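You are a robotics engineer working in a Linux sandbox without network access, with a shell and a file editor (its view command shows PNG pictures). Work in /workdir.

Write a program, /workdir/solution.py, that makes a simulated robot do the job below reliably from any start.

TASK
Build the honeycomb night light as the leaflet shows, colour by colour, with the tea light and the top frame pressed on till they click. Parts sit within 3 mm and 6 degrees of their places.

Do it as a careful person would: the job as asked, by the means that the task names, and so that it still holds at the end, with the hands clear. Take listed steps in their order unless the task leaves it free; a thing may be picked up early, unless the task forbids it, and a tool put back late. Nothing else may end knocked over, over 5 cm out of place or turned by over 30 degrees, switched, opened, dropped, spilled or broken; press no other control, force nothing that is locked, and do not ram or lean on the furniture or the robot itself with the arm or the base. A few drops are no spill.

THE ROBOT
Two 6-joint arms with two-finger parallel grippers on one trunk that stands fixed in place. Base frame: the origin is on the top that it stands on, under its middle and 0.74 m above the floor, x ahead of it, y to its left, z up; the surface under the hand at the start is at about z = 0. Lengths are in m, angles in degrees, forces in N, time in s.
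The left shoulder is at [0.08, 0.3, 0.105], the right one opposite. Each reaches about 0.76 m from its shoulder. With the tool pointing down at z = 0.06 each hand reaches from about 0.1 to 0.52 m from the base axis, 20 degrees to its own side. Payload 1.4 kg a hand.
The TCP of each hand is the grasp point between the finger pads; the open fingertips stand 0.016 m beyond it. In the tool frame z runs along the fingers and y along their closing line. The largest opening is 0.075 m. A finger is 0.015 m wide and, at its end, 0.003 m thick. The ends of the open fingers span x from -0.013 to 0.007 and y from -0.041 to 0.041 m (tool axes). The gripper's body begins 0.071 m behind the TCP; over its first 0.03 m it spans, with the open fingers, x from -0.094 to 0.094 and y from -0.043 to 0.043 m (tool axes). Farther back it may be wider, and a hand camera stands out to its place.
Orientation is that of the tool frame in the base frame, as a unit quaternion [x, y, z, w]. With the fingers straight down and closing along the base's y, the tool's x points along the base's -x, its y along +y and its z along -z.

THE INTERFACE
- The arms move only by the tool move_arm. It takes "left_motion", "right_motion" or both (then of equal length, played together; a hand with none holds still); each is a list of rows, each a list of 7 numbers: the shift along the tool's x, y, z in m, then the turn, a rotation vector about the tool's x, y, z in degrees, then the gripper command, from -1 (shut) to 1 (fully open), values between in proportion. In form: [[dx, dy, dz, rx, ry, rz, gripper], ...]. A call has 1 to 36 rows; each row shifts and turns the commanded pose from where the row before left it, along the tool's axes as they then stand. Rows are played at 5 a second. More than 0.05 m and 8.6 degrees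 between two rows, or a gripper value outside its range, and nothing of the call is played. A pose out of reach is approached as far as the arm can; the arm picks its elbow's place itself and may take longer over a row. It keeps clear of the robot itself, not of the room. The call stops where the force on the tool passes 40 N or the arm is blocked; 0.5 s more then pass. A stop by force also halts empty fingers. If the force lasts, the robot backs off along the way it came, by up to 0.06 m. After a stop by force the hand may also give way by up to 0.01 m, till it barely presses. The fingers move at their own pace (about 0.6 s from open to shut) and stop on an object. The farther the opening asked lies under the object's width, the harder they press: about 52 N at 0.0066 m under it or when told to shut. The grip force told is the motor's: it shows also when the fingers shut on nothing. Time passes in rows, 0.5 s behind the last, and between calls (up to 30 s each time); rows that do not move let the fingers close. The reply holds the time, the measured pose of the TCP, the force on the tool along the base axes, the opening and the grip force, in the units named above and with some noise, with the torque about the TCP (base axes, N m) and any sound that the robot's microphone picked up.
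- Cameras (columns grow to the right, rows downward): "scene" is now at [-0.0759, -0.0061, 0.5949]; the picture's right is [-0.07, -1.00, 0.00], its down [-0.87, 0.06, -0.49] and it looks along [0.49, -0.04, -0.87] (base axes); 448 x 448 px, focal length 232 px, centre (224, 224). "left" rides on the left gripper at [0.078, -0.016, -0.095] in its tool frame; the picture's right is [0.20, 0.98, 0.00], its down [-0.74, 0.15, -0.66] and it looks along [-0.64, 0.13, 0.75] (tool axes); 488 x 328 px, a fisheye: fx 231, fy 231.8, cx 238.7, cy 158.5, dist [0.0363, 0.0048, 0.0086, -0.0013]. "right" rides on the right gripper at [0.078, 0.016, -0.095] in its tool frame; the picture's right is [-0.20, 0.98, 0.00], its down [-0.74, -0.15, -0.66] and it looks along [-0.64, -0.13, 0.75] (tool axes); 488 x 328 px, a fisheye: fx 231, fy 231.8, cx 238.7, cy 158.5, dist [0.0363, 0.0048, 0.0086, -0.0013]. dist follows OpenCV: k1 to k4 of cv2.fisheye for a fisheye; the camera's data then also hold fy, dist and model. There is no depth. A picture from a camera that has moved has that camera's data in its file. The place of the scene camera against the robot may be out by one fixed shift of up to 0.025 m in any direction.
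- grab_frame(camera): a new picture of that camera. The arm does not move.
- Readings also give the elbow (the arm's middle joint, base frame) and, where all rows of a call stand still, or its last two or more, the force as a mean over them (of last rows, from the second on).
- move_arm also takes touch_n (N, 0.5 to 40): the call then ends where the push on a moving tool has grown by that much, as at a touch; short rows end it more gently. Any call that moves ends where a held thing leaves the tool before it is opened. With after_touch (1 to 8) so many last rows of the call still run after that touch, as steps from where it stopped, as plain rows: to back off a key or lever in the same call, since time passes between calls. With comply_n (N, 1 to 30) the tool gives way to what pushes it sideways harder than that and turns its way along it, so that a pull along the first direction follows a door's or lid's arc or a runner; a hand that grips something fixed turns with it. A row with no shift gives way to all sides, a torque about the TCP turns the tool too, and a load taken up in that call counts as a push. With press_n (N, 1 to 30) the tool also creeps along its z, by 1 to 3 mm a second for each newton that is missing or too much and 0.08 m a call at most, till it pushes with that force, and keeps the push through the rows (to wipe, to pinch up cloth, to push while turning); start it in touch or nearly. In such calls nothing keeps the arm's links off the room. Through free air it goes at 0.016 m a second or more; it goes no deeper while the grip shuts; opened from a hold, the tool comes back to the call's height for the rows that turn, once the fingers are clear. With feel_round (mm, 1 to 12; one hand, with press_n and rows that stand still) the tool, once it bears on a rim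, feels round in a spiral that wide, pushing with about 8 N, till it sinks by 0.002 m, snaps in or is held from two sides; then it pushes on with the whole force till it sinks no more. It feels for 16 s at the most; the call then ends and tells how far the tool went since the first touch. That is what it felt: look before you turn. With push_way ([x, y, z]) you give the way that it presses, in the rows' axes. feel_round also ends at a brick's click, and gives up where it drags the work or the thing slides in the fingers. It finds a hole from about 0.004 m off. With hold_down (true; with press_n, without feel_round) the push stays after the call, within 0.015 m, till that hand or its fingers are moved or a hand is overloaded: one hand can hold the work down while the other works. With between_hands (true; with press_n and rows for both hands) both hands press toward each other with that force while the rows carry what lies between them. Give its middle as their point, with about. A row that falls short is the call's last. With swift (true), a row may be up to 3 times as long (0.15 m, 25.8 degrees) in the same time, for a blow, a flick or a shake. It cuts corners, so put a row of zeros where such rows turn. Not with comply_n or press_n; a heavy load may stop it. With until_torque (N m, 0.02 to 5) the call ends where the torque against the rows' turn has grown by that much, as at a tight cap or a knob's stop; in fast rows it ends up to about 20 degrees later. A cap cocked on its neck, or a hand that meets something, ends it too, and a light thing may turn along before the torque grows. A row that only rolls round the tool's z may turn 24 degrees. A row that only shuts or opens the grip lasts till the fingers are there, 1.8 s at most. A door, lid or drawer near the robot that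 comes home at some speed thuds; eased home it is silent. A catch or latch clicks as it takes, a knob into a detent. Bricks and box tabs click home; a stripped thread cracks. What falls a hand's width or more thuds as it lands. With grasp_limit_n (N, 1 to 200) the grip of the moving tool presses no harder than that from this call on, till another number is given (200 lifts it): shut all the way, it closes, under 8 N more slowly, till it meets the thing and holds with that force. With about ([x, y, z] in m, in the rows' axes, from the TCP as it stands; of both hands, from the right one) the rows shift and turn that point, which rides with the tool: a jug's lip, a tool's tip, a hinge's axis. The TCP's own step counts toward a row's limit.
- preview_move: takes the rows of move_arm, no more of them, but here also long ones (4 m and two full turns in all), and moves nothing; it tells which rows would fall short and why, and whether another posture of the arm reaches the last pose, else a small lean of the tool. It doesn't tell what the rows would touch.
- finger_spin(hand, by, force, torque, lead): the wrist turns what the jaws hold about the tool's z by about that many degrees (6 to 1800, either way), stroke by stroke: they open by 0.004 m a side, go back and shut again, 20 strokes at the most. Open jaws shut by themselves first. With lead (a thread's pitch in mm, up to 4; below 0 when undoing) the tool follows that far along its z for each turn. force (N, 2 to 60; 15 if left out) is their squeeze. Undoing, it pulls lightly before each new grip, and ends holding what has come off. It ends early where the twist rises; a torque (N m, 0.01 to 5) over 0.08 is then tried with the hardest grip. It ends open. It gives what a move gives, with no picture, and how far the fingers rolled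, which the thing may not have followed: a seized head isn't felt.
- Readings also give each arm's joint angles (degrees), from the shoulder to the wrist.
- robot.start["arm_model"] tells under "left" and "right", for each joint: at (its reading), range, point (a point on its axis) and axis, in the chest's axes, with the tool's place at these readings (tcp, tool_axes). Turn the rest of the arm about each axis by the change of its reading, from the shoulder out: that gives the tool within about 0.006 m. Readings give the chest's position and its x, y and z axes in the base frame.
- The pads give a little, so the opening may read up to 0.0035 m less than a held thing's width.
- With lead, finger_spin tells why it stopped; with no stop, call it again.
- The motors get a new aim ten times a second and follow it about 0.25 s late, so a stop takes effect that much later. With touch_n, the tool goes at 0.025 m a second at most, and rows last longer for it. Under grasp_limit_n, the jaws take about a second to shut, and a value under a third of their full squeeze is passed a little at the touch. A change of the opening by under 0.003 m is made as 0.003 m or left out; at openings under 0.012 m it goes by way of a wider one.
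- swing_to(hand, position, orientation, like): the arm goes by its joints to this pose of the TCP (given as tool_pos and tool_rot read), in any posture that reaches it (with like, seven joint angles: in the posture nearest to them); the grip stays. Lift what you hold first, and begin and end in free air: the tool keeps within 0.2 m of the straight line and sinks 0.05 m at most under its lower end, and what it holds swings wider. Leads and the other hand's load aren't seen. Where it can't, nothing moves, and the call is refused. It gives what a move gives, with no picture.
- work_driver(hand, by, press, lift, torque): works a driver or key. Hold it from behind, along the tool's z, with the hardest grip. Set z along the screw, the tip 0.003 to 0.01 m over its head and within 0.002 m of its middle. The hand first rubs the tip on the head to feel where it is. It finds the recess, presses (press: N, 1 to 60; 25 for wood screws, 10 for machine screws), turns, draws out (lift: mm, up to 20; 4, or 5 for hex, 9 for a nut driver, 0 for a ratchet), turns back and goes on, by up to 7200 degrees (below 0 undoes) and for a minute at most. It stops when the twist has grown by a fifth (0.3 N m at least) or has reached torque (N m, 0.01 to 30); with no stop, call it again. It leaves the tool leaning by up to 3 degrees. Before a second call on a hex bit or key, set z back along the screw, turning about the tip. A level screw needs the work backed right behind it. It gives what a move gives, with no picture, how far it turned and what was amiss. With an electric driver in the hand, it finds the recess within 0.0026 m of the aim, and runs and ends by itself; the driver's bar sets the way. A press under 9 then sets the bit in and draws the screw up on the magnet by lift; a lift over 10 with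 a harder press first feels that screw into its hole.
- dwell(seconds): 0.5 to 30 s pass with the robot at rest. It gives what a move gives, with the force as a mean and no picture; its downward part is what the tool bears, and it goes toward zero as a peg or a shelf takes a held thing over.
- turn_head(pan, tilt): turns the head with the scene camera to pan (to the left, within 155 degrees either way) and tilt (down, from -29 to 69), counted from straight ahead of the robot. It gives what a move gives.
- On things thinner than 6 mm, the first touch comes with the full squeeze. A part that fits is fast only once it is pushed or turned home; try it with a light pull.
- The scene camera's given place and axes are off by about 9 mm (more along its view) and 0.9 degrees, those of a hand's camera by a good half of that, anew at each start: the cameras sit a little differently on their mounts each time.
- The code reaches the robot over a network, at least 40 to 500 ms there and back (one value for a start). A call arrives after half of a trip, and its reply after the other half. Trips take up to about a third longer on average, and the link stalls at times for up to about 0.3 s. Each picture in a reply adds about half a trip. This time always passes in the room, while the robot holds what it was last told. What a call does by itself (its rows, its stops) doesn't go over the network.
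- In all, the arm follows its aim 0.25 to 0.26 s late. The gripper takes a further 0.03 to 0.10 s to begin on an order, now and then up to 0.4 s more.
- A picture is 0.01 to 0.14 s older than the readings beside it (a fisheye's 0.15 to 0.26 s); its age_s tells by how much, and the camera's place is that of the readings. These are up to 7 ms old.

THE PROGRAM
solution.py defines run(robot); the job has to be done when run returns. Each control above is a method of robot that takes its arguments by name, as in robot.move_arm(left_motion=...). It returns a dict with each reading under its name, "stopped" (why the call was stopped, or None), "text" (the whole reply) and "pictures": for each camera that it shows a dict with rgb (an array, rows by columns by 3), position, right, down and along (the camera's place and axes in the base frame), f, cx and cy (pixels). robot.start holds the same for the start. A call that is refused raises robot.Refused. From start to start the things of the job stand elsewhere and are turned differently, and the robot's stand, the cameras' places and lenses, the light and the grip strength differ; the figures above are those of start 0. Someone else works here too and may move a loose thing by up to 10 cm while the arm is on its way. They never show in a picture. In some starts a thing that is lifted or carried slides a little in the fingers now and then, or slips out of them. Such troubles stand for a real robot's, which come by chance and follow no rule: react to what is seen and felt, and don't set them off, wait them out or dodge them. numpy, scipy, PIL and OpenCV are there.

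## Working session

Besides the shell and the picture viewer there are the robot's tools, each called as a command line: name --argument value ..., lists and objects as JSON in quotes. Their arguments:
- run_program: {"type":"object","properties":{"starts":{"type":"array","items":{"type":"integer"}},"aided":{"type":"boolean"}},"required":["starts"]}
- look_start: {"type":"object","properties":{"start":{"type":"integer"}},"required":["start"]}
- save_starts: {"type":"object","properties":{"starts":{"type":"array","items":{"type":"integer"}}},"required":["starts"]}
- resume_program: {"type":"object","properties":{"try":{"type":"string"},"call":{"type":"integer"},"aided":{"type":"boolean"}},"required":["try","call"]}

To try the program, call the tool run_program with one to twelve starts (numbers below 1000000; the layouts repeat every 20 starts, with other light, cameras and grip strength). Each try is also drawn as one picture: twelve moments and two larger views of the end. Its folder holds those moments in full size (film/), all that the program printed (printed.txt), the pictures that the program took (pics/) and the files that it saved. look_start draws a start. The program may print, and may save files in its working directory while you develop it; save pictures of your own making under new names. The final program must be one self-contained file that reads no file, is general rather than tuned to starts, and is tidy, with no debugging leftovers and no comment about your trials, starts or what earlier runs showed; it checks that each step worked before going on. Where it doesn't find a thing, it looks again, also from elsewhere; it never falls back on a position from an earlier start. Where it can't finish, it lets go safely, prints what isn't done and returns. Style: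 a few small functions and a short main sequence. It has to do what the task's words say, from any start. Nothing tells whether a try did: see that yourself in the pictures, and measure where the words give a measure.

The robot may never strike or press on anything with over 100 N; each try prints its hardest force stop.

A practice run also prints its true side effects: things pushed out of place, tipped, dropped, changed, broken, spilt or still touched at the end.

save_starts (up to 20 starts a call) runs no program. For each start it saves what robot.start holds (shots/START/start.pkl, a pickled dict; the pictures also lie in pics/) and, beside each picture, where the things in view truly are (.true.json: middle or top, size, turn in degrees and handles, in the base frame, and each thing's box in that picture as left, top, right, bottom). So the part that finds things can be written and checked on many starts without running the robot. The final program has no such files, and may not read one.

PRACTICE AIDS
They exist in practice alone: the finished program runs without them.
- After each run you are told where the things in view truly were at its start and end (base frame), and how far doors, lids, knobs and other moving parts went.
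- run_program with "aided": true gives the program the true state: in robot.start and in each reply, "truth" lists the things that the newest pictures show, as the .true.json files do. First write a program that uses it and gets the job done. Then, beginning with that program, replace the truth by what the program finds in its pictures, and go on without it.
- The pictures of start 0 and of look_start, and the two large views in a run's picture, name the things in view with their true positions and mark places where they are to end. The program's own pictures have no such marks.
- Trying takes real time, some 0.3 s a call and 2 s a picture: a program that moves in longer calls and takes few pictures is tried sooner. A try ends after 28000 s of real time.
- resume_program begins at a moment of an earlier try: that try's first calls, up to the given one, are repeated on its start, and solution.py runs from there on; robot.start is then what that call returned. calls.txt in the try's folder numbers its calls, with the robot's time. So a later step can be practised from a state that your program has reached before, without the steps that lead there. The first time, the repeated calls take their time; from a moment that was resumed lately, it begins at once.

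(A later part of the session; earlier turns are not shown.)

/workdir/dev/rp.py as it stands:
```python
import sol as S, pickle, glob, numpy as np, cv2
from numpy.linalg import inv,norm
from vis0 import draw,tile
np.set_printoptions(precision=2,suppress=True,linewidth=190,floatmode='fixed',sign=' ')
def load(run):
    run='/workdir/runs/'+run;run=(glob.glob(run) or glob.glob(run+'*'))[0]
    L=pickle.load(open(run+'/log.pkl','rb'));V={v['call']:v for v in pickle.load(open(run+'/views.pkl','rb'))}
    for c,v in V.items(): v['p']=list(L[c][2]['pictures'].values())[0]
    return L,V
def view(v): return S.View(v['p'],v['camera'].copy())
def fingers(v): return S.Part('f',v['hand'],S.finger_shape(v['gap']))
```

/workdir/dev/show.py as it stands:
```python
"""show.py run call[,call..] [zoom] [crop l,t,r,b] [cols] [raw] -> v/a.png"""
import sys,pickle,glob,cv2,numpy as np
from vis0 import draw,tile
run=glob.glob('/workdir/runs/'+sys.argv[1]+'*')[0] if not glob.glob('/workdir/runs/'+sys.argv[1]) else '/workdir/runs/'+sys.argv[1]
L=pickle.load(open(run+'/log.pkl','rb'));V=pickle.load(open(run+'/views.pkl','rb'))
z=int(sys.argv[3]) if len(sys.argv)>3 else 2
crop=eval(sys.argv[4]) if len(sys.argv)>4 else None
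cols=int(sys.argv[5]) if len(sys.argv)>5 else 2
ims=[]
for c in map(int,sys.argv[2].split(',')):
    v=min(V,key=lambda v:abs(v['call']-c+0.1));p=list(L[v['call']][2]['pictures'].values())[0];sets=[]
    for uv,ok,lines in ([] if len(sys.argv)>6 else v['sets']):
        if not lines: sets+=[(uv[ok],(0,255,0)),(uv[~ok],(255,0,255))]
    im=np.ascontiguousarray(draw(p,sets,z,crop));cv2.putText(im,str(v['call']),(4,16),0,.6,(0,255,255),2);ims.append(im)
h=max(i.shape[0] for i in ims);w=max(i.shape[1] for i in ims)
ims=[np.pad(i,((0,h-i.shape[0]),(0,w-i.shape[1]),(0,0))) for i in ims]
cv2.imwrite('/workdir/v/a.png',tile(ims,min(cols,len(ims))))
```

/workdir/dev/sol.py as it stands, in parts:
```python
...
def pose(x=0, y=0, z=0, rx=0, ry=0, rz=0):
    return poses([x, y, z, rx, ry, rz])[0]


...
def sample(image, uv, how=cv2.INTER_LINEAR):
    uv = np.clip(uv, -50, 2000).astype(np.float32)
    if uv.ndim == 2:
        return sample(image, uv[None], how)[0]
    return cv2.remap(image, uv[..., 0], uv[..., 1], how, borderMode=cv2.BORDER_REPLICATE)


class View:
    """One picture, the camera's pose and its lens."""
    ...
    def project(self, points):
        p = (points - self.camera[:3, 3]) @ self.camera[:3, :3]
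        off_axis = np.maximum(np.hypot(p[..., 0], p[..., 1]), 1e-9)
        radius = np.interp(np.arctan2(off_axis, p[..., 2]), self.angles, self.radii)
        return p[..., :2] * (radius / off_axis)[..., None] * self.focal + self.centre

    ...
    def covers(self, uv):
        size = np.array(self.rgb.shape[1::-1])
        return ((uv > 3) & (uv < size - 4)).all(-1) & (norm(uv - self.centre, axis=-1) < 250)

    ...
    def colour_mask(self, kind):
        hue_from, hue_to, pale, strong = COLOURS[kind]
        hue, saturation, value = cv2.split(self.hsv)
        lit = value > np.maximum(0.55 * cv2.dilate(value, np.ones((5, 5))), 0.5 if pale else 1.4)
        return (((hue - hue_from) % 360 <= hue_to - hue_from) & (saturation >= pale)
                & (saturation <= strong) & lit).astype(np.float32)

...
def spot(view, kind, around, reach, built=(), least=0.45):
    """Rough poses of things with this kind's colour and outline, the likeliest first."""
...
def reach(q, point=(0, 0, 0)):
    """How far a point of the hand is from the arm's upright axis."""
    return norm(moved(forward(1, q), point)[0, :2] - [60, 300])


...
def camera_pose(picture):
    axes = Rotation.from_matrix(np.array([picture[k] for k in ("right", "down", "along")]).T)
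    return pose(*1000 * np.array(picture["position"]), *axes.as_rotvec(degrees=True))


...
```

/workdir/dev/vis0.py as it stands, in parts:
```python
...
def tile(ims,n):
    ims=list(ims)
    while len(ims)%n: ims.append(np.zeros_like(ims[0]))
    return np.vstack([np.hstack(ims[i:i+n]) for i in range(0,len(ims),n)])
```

```bash
cd /workdir && python3 dev/show.py 013_start6 5,28 4 "(100,180,340,280)" 1 raw
```

```text
(no output)
```

View /workdir/v/a.png

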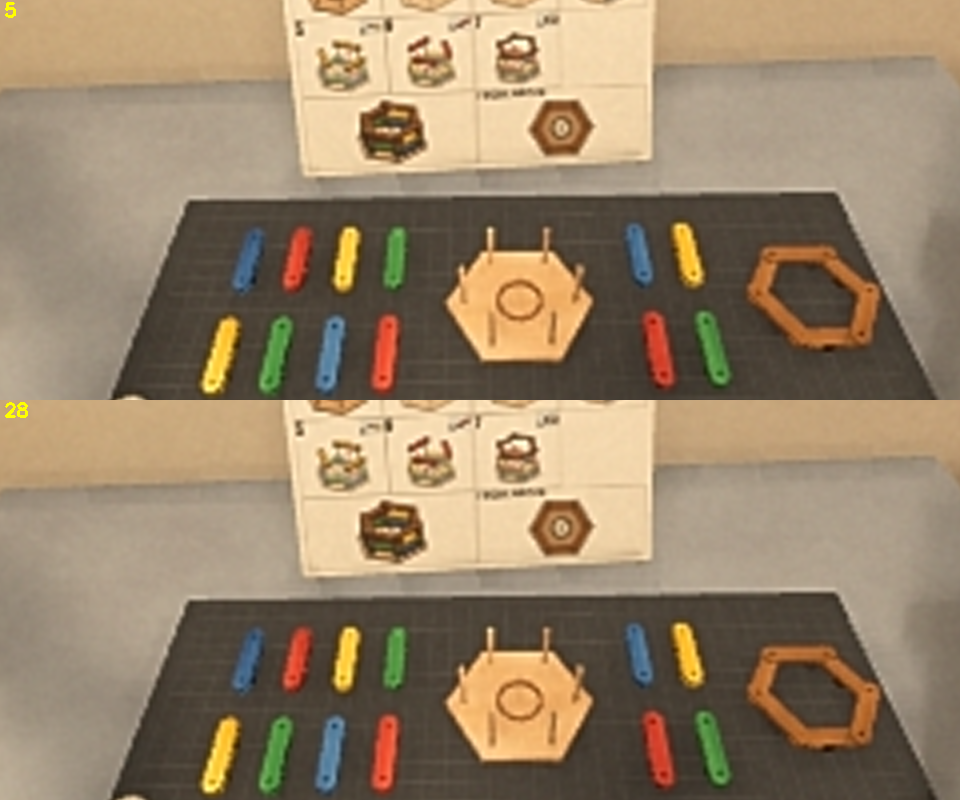

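```bash
cd /workdir && cat > dev/t9.py <<'E'
from rp import *
L,V=load('013_start6')
p=V[28]['p'];v=S.View(p,S.pose(z=-19)@S.camera_pose(p))
m=v.colour_mask('light')
c=(slice(200,320),slice(80,240))
a=p['rgb'][c][...,::-1];b=np.dstack([m[c]*255]*3).astype(np.uint8)
val=np.dstack([np.clip(v.hsv[...,2][c]*70,0,255)]*3).astype(np.uint8)
sat=np.dstack([np.clip(v.hsv[...,1][c]*400,0,255)]*3).astype(np.uint8)
cv2.imwrite('/workdir/v/a.png',cv2.resize(np.vstack([np.hstack([a,b]),np.hstack([val,sat])]),None,fx=3.5,fy=3.5,interpolation=cv2.INTER_CUBIC))
print([(x.pose[:2,3],x.score) for x in S.spot(v,'light',S.pose(330),(260,480),least=.1)])
print(v.hsv[280:292,126:140,2])
E
python3 dev/t9.py
```

```text
[(array([ 252.00,  294.00]), np.float32(0.44186077)), (array([ 438.00,   68.00]), np.float32(0.387805)), (array([ 156.00, -344.00]), np.float32(0.3246436)), (array([ 332.00,  178.00]), np.float32(0.27384797)), (array([ 400.00,   70.00]), np.float32(0.25396344))]
[[ 1.87  1.60  1.77  2.22  2.60  2.84  2.93  2.93  2.86  2.62  1.98  1.25  0.91  0.86]
 [ 1.89  1.97  2.37  2.70  2.86  2.96  3.01  3.03  3.05  3.03  2.57  1.62  1.01  0.86]
 [ 2.16  2.49  2.74  2.67  2.57  2.68  2.90  2.99  3.03  3.07  2.76  1.84  1.12  0.89]
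 [ 2.54  2.84  2.87  2.57  2.34  2.46  2.81  2.96  3.02  3.03  2.68  1.87  1.22  0.93]
 [ 2.75  2.96  2.93  2.68  2.48  2.56  2.84  2.97  3.00  2.92  2.50  1.82  1.32  1.00]
 [ 2.75  2.99  2.98  2.89  2.81  2.83  2.93  2.98  2.92  2.67  2.20  1.74  1.38  1.06]
 [ 2.71  3.00  2.99  2.96  2.95  2.95  2.96  2.92  2.70  2.29  1.91  1.64  1.35  1.06]
 [ 2.58  2.96  2.99  2.97  2.97  2.95  2.87  2.68  2.31  1.93  1.73  1.57  1.27  1.05]
 [ 2.12  2.66  2.82  2.83  2.79  2.69  2.48  2.19  1.87  1.70  1.71  1.64  1.36  1.29]
 [ 1.42  1.92  2.24  2.32  2.27  2.14  1.95  1.76  1.65  1.71  1.89  1.97  1.78  1.87]
 [ 0.91  1.22  1.55  1.72  1.75  1.73  1.70  1.69  1.74  1.90  2.13  2.29  2.23  2.26]
 [ 0.74  0.89  1.15  1.38  1.48  1.55  1.61  1.72  1.77  1.84  1.92  2.04  2.17  2.10]]
```

View /workdir/v/a.png

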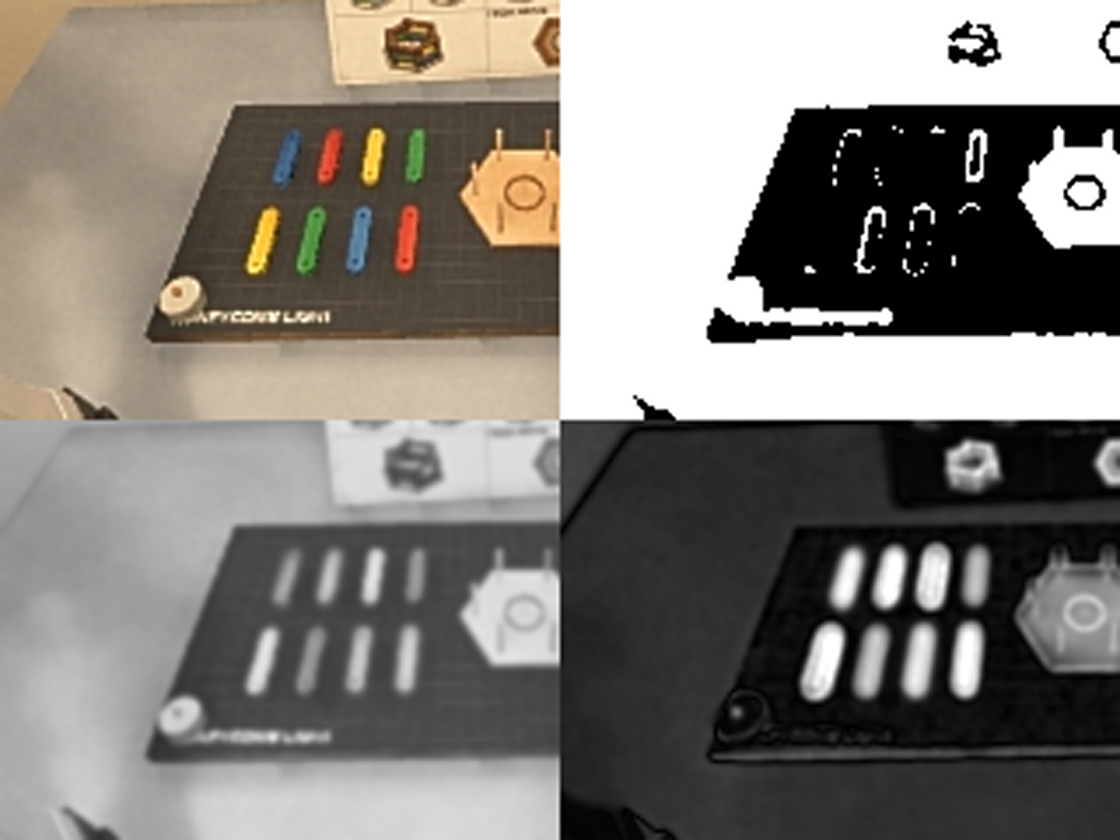

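```bash
cd /workdir && cat > dev/t9.py <<'E'
from rp import *
import json
A=[];B=[]
for n in range(20):
    st=pickle.load(open(f'shots/{n}/start.pkl','rb'))
    for cam,out,r,z in (('scene',A,20,3),('left',B,60,1)):
        p=st['pictures'][cam];T=json.load(open(f'shots/{n}/pics/000_{cam}.true.json'))['things']
        t=[t for t in T if 'tea' in t['name']]
        if not t: out.append(np.zeros((120,120,3),np.uint8));continue
        b=[v for k,v in t[0].items() if 'box' in k][0];u,w=int(b[0]+b[2])//2,int(b[1]+b[3])//2
        im=np.pad(p['rgb'],((r,r),(r,r),(0,0)))[w:w+2*r,u:u+2*r,::-1]
        out.append(cv2.resize(im,None,fx=z,fy=z,interpolation=cv2.INTER_CUBIC))
cv2.imwrite('/workdir/v/a.png',tile(A+B,10))
E
python3 dev/t9.py
```

```text
Traceback (most recent call last):
  File "/workdir/dev/t9.py", line 12, in <module>
    out.append(cv2.resize(im,None,fx=z,fy=z,interpolation=cv2.INTER_CUBIC))
               ~~~~~~~~~~^^^^^^^^^^^^^^^^^^^^^^^^^^^^^^^^^^^^^^^^^^^^^^^^^
cv2.error: OpenCV(4.12.0) /io/opencv/modules/imgproc/src/resize.cpp:4208: error: (-215:Assertion failed) !ssize.empty() in function 'resize'
```

View /workdir/v/a.png

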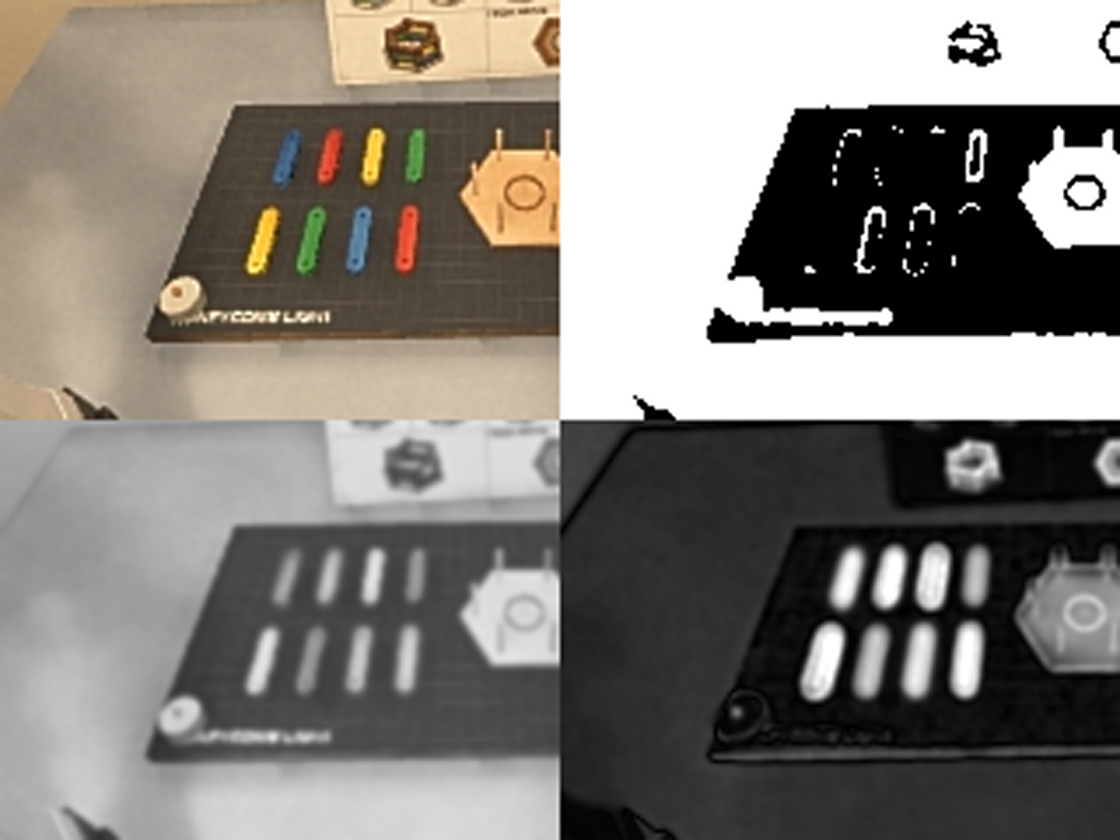

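```bash
cd /workdir && sed -i 's|u,w=int(b\[0\]+b\[2\])//2,int(b\[1\]+b\[3\])//2|u,w=np.clip(int(b[0]+b[2])//2,0,440),np.clip(int(b[1]+b[3])//2,0,327)|' dev/t9.py && python3 dev/t9.py && echo ok
```

```text
ok
```

View /workdir/v/a.png

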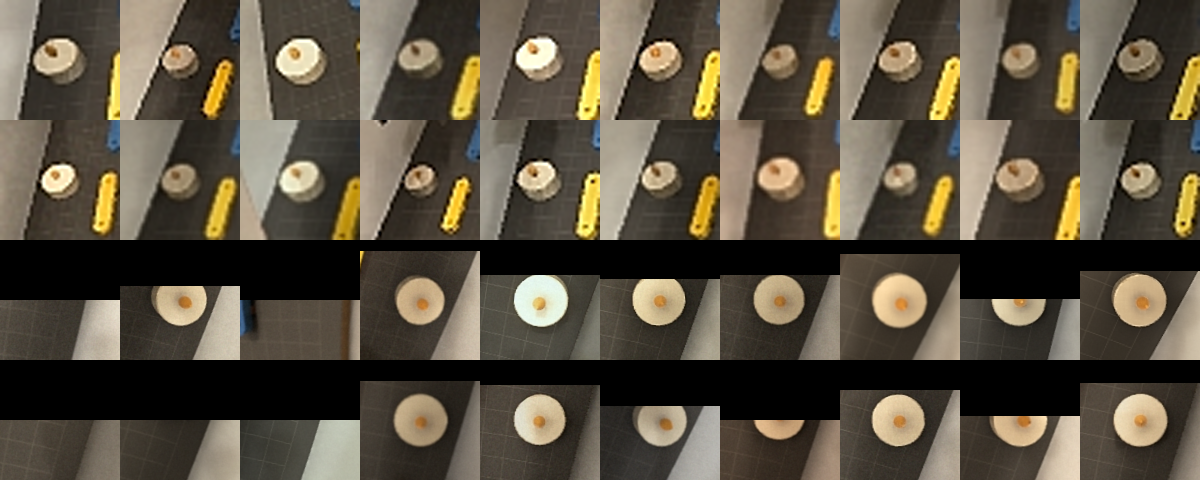

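```bash
cd /workdir && cat > dev/t9.py <<'E'
from rp import *
import json
def flame(v,around,reach,n=3):
    cell=2.0
    x, y = np.mgrid[-reach[0]:reach[0]:cell, -reach[1]:reach[1]:cell] + around[:2, 3, None, None]
    uv=lambda z:v.project(np.dstack([x,y,np.full_like(x,z)]))
    h,s,val=cv2.split(v.hsv)
    o=S.sample(s*np.cos(np.radians(h-30))**3,uv(27));sat=S.sample(s,uv(27))
    r=np.hypot(*np.mgrid[-12:13,-12:13])*cell
    ring=((r>10)&(r<14)).astype(np.uint8)
    f=cv2.blur(o,(3,3))-cv2.dilate(sat,ring)
    disc=((r>8)&(r<16)).astype(np.float32)
    pale=cv2.filter2D(S.sample(v.colour_mask('light'),uv(19)),-1,disc/disc.sum())
    sc=f*(pale>.6)*v.covers(uv(19));out=[]
    for k in range(n):
        i,j=np.unravel_index(sc.argmax(),sc.shape);out.append((sc[i,j],x[i,j],y[i,j],pale[i,j]));sc[np.hypot(x-x[i,j],y-y[i,j])<25]=-1
    return out
def show(o): return '  '.join('%.2f (%.0f %.0f) %.2f'%c for c in o)
if __name__=='__main__':
  for n in range(21):
    if n<20: p=pickle.load(open(f'shots/{n}/start.pkl','rb'))['pictures']['scene']
    else: L,V=load('013_start6');p=V[28]['p']
    v=S.View(p,S.pose(z=-19)@S.camera_pose(p))
    print(n,show(flame(v,S.pose(330),(260,480))))
  for c in V:
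    if 'camera' in V[c] and c<50: print(c,show(flame(view(V[c]),V[c]['hand'],(200,200))))
E
python3 dev/t9.py
```

```text
0 0.21 (298 332) 0.98  0.03 (330 -74) 0.99  0.02 (374 14) 1.00
1 0.07 (346 332) 1.00  0.03 (350 -60) 0.99  0.02 (586 -222) 0.71
2 0.18 (266 162) 1.00  0.08 (576 -178) 0.94  0.05 (286 -232) 0.92
3 0.09 (364 334) 1.00  0.04 (370 -68) 1.00  0.02 (402 40) 0.82
4 0.09 (388 272) 1.00  0.03 (360 -132) 0.99  0.03 (584 416) 0.61
5 0.20 (338 332) 0.99  0.06 (360 -72) 0.98  0.03 (382 -480) 0.98
6 0.04 (352 286) 1.00  0.04 (344 -110) 1.00  0.02 (562 -138) 0.67
7 0.11 (360 316) 1.00  0.08 (352 -84) 0.94  0.03 (390 24) 0.83
8 0.07 (324 272) 1.00  0.03 (382 -114) 0.87  0.02 (352 -114) 1.00
9 0.20 (348 326) 1.00  0.09 (340 -72) 0.92  0.03 (388 8) 1.00
10 0.07 (306 280) 1.00  0.05 (308 -118) 0.97  0.04 (374 -90) 0.68
11 0.10 (304 330) 1.00  0.03 (300 -76) 0.96  0.02 (274 12) 1.00
12 0.13 (278 350) 1.00  0.04 (302 -48) 0.99  0.01 (258 -22) 1.00
13 0.08 (392 312) 1.00  0.03 (584 46) 0.97  0.03 (588 -142) 0.88
14 0.10 (354 294) 1.00  0.06 (356 -116) 0.98  0.03 (402 -32) 1.00
15 0.10 (318 344) 1.00  0.04 (328 -48) 0.99  0.03 (452 382) 0.77
16 0.10 (330 290) 1.00  0.05 (342 -106) 0.98  0.04 (484 390) 0.64
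17 0.07 (350 296) 1.00  0.02 (308 -70) 1.00  0.02 (202 166) 0.61
18 0.12 (330 342) 1.00  0.07 (326 -60) 0.96  0.03 (358 -58) 0.82
19 0.13 (358 304) 1.00  0.06 (364 -96) 0.95  0.03 (470 396) 0.64
20 0.17 (252 296) 1.00  0.04 (344 -110) 0.98  0.02 (414 -40) 0.76
7 0.05 (-27 -35) 0.74  0.03 (19 -11) 0.87  0.02 (161 -31) 0.88
9 0.13 (153 156) 0.76  0.05 (-27 60) 0.92  0.03 (9 32) 0.87
11 0.08 (-21 -29) 0.90  0.02 (-65 -3) 0.94  0.00 (23 -7) 0.90
13 0.05 (23 43) 0.87  0.04 (-21 -31) 0.94  0.02 (21 -7) 0.97
15 0.06 (-24 77) 0.94  -0.00 (-190 69) 0.59  -0.00 (-190 95) 0.74
18 0.05 (-5 56) 0.91  0.02 (183 -56) 0.95  0.01 (35 26) 0.95
20 0.03 (29 34) 0.78  0.01 (33 -16) 0.90  0.01 (-11 -42) 0.60
22 0.03 (65 73) 0.63  0.02 (181 101) 0.61  0.02 (189 -63) 0.94
24 0.01 (21 -27) 0.91  -0.00 (-171 -347) 0.00  -0.00 (-171 -321) 0.00
26 0.00 (165 -75) 0.67  -0.00 (-189 -471) 0.00  -0.00 (-189 -445) 0.00
30 0.05 (176 153) 0.81  0.05 (148 179) 1.00  -0.00 (-222 103) 0.00
32 0.07 (-28 -26) 0.94  0.06 (12 52) 0.89  0.05 (148 164) 0.97
34 0.06 (-28 -36) 0.82  0.06 (16 -10) 0.95  0.03 (150 154) 1.00
36 0.02 (186 -97) 0.75  0.02 (258 -153) 0.63  0.00 (258 93) 1.00
38 0.03 (230 237) 0.91  0.02 (186 83) 0.86  0.00 (170 207) 1.00
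40 0.02 (162 179) 1.00  -0.00 (-110 101) 0.00  -0.00 (-110 127) 0.23
43 0.01 (176 -87) 0.97  -0.00 (-222 -481) 0.00  -0.00 (-222 -455) 0.00
45 0.04 (-29 -56) 0.72  0.02 (-73 -32) 0.73  0.02 (15 20) 0.97
47 0.03 (-26 56) 0.92  0.02 (-70 -22) 0.80  0.02 (160 -54) 1.00
49 0.01 (25 29) 0.96  -0.00 (-109 -229) 0.00  -0.00 (-109 -203) 0.00
```

```bash
cd /workdir && cat > dev/t10.py <<'E'
from rp import *
L,V=load('013_start6')
P=[(i,n) for i,(n,k,r) in enumerate(L) if r.get('pictures')]
F=sorted(glob.glob('runs/013_start6/pics/*.png'))
print(len(P),len(F),P[:6],F[:9],F[-2:])
print(np.abs(cv2.imread(F[3])[...,::-1].astype(int)-L[P[1][0]][2]['pictures']['left']['rgb']).max())
print([(k,type(v)) for k,v in L[3][2].items()])
for i,(n,k,r) in enumerate(L[:30]):
    for t in r.get('truth') or []:
        if 'tea' in str(t): print(i,n,r.get('clock'),str(t)[:300])
E
python3 dev/t10.py; head -12 runs/013_start6/calls.txt
```

```text
94 96 [(0, 'start'), (2, 'grab_frame'), (4, 'grab_frame'), (5, 'grab_frame'), (7, 'grab_frame'), (9, 'grab_frame')] ['runs/013_start6/pics/000_left.png', 'runs/013_start6/pics/000_right.png', 'runs/013_start6/pics/000_scene.png', 'runs/013_start6/pics/002_left.png', 'runs/013_start6/pics/005_right.png', 'runs/013_start6/pics/006_scene.png', 'runs/013_start6/pics/008_left.png', 'runs/013_start6/pics/012_left.png', 'runs/013_start6/pics/015_left.png'] ['runs/013_start6/pics/231_right.png', 'runs/013_start6/pics/233_scene.png']
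0
[('stopped', <class 'NoneType'>), ('text', <class 'str'>), ('clock', <class 'float'>), ('left_tool_pos', <class 'list'>), ('left_tool_rot', <class 'list'>), ('left_force', <class 'list'>), ('left_wrist_torque', <class 'list'>), ('left_finger_gap', <class 'float'>), ('left_finger_force', <class 'float'>), ('left_joint angles', <class 'list'>), ('left_elbow', <class 'list'>), ('right_tool_pos', <class 'list'>), ('right_tool_rot', <class 'list'>), ('right_force', <class 'list'>), ('right_wrist_torque', <class 'list'>), ('right_finger_gap', <class 'float'>), ('right_finger_force', <class 'float'>), ('right_joint angles', <class 'list'>), ('right_elbow', <class 'list'>), ("right joints allow a turn about the tool's z of", <class 'list'>), ('chest position', <class 'list'>), ('chest axes', <class 'list'>), ('head pan, tilt', <class 'list'>), ('truth', <class 'list'>), ('pictures', <class 'dict'>)]
0 start 0.0 {'name': 'battery tea light', 'centre': [0.335, 0.295, 0.038], 'size': [0.037, 0.037, 0.038], 'yaw': -92.0, 'tilt': 0, 'foot_top_z': [0.019, 0.057]}
1 move_arm 3.2 {'name': 'battery tea light', 'centre': [0.236, 0.304, 0.038], 'size': [0.037, 0.037, 0.038], 'yaw': -104.0, 'tilt': 0, 'foot_top_z': [0.019, 0.057]}
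2 grab_frame None {'name': 'battery tea light', 'centre': [0.236, 0.304, 0.038], 'size': [0.037, 0.037, 0.038], 'yaw': -104.0, 'tilt': 0, 'foot_top_z': [0.019, 0.057]}
3 move_arm 6.9 {'name': 'battery tea light', 'centre': [0.236, 0.304, 0.038], 'size': [0.037, 0.037, 0.038], 'yaw': -104.0, 'tilt': 0, 'foot_top_z': [0.019, 0.057]}
4 grab_frame None {'name': 'battery tea light', 'centre': [0.236, 0.304, 0.038], 'size': [0.037, 0.037, 0.038], 'yaw': -104.0, 'tilt': 0, 'foot_top_z': [0.019, 0.057]}
5 grab_frame None {'name': 'battery tea light', 'centre': [0.236, 0.304, 0.038], 'size': [0.037, 0.037, 0.038], 'yaw': -104.0, 'tilt': 0, 'foot_top_z': [0.019, 0.057]}
6 move_arm 12.4 {'name': 'battery tea light', 'centre': [0.236, 0.304, 0.038], 'size': [0.037, 0.037, 0.038], 'yaw': -104.0, 'tilt': 0, 'foot_top_z': [0.019, 0.057]}
7 grab_frame None {'name': 'battery tea light', 'centre': [0.236, 0.304, 0.038], 'size': [0.037, 0.037, 0.038], 'yaw': -104.0, 'tilt': 0, 'foot_top_z': [0.019, 0.057]}
8 move_arm 19.0 {'name': 'battery tea light', 'centre': [0.236, 0.304, 0.038], 'size': [0.037, 0.037, 0.038], 'yaw': -104.0, 'tilt': 0, 'foot_top_z': [0.019, 0.057]}
9 grab_frame None {'name': 'battery tea light', 'centre': [0.236, 0.304, 0.038], 'size': [0.037, 0.037, 0.038], 'yaw': -104.0, 'tilt': 0, 'foot_top_z': [0.019, 0.057]}
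10 move_arm 24.3 {'name': 'battery tea light', 'centre': [0.236, 0.304, 0.038], 'size': [0.037, 0.037, 0.038], 'yaw': -104.0, 'tilt': 0, 'foot_top_z': [0.019, 0.057]}
11 grab_frame None {'name': 'battery tea light', 'centre': [0.236, 0.304, 0.038], 'size': [0.037, 0.037, 0.038], 'yaw': -104.0, 'tilt': 0, 'foot_top_z': [0.019, 0.057]}
12 move_arm 29.3 {'name': 'battery tea light', 'centre': [0.236, 0.304, 0.038], 'size': [0.037, 0.037, 0.038], 'yaw': -104.0, 'tilt': 0, 'foot_top_z': [0.019, 0.057]}
13 grab_frame None {'name': 'battery tea light', 'centre': [0.236, 0.304, 0.038], 'size': [0.037, 0.037, 0.038], 'yaw': -104.0, 'tilt': 0, 'foot_top_z': [0.019, 0.057]}
14 move_arm 32.0 {'name': 'battery tea light', 'centre': [0.236, 0.304, 0.038], 'size': [0.037, 0.037, 0.038], 'yaw': -104.0, 'tilt': 0, 'foot_top_z': [0.019, 0.057]}
15 grab_frame None {'name': 'battery tea light', 'centre': [0.236, 0.304, 0.038], 'size': [0.037, 0.037, 0.038], 'yaw': -104.0, 'tilt': 0, 'foot_top_z': [0.019, 0.057]}
16 move_arm 36.3 {'name': 'battery tea light', 'centre': [0.236, 0.304, 0.038], 'size': [0.037, 0.037, 0.038], 'yaw': -104.0, 'tilt': 0, 'foot_top_z': [0.019, 0.057]}
17 move_arm 40.8 {'name': 'battery tea light', 'centre': [0.236, 0.304, 0.038], 'size': [0.037, 0.037, 0.038], 'yaw': -104.0, 'tilt': 0, 'foot_top_z': [0.019, 0.057]}
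18 grab_frame None {'name': 'battery tea light', 'centre': [0.236, 0.304, 0.038], 'size': [0.037, 0.037, 0.038], 'yaw': -104.0, 'tilt': 0, 'foot_top_z': [0.019, 0.057]}
19 move_arm 47.1 {'name': 'battery tea light', 'centre': [0.236, 0.304, 0.038], 'size': [0.037, 0.037, 0.038], 'yaw': -104.0, 'tilt': 0, 'foot_top_z': [0.019, 0.057]}
20 grab_frame None {'name': 'battery tea light', 'centre': [0.236, 0.304, 0.038], 'size': [0.037, 0.037, 0.038], 'yaw': -104.0, 'tilt': 0, 'foot_top_z': [0.019, 0.057]}
21 move_arm 52.3 {'name': 'battery tea light', 'centre': [0.236, 0.304, 0.038], 'size': [0.037, 0.037, 0.038], 'yaw': -104.0, 'tilt': 0, 'foot_top_z': [0.019, 0.057]}
22 grab_frame None {'name': 'battery tea light', 'centre': [0.236, 0.304, 0.038], 'size': [0.037, 0.037, 0.038], 'yaw': -104.0, 'tilt': 0, 'foot_top_z': [0.019, 0.057]}
23 move_arm 57.5 {'name': 'battery tea light', 'centre': [0.236, 0.304, 0.038], 'size': [0.037, 0.037, 0.038], 'yaw': -104.0, 'tilt': 0, 'foot_top_z': [0.019, 0.057]}
24 grab_frame None {'name': 'battery tea light', 'centre': [0.236, 0.304, 0.038], 'size': [0.037, 0.037, 0.038], 'yaw': -104.0, 'tilt': 0, 'foot_top_z': [0.019, 0.057]}
25 move_arm 60.2 {'name': 'battery tea light', 'centre': [0.236, 0.304, 0.038], 'size': [0.037, 0.037, 0.038], 'yaw': -104.0, 'tilt': 0, 'foot_top_z': [0.019, 0.057]}
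26 grab_frame None {'name': 'battery tea light', 'centre': [0.236, 0.304, 0.038], 'size': [0.037, 0.037, 0.038], 'yaw': -104.0, 'tilt': 0, 'foot_top_z': [0.019, 0.057]}
27 move_arm 63.7 {'name': 'battery tea light', 'centre': [0.236, 0.304, 0.038], 'size': [0.037, 0.037, 0.038], 'yaw': -104.0, 'tilt': 0, 'foot_top_z': [0.019, 0.057]}
28 grab_frame None {'name': 'battery tea light', 'centre': [0.236, 0.304, 0.038], 'size': [0.037, 0.037, 0.038], 'yaw': -104.0, 'tilt': 0, 'foot_top_z': [0.019, 0.057]}
29 move_arm 67.3 {'name': 'battery tea light', 'centre': [0.236, 0.304, 0.038], 'size': [0.037, 0.037, 0.038], 'yaw': -104.0, 'tilt': 0, 'foot_top_z': [0.019, 0.057]}
1 3.2 s move_arm
2 3.6 s grab_frame
3 6.9 s move_arm
4 7.2 s grab_frame
5 7.4 s grab_frame
6 12.4 s move_arm
7 12.8 s grab_frame
8 19.0 s move_arm
9 19.4 s grab_frame
10 24.3 s move_arm
11 24.7 s grab_frame
12 29.3 s move_arm
```

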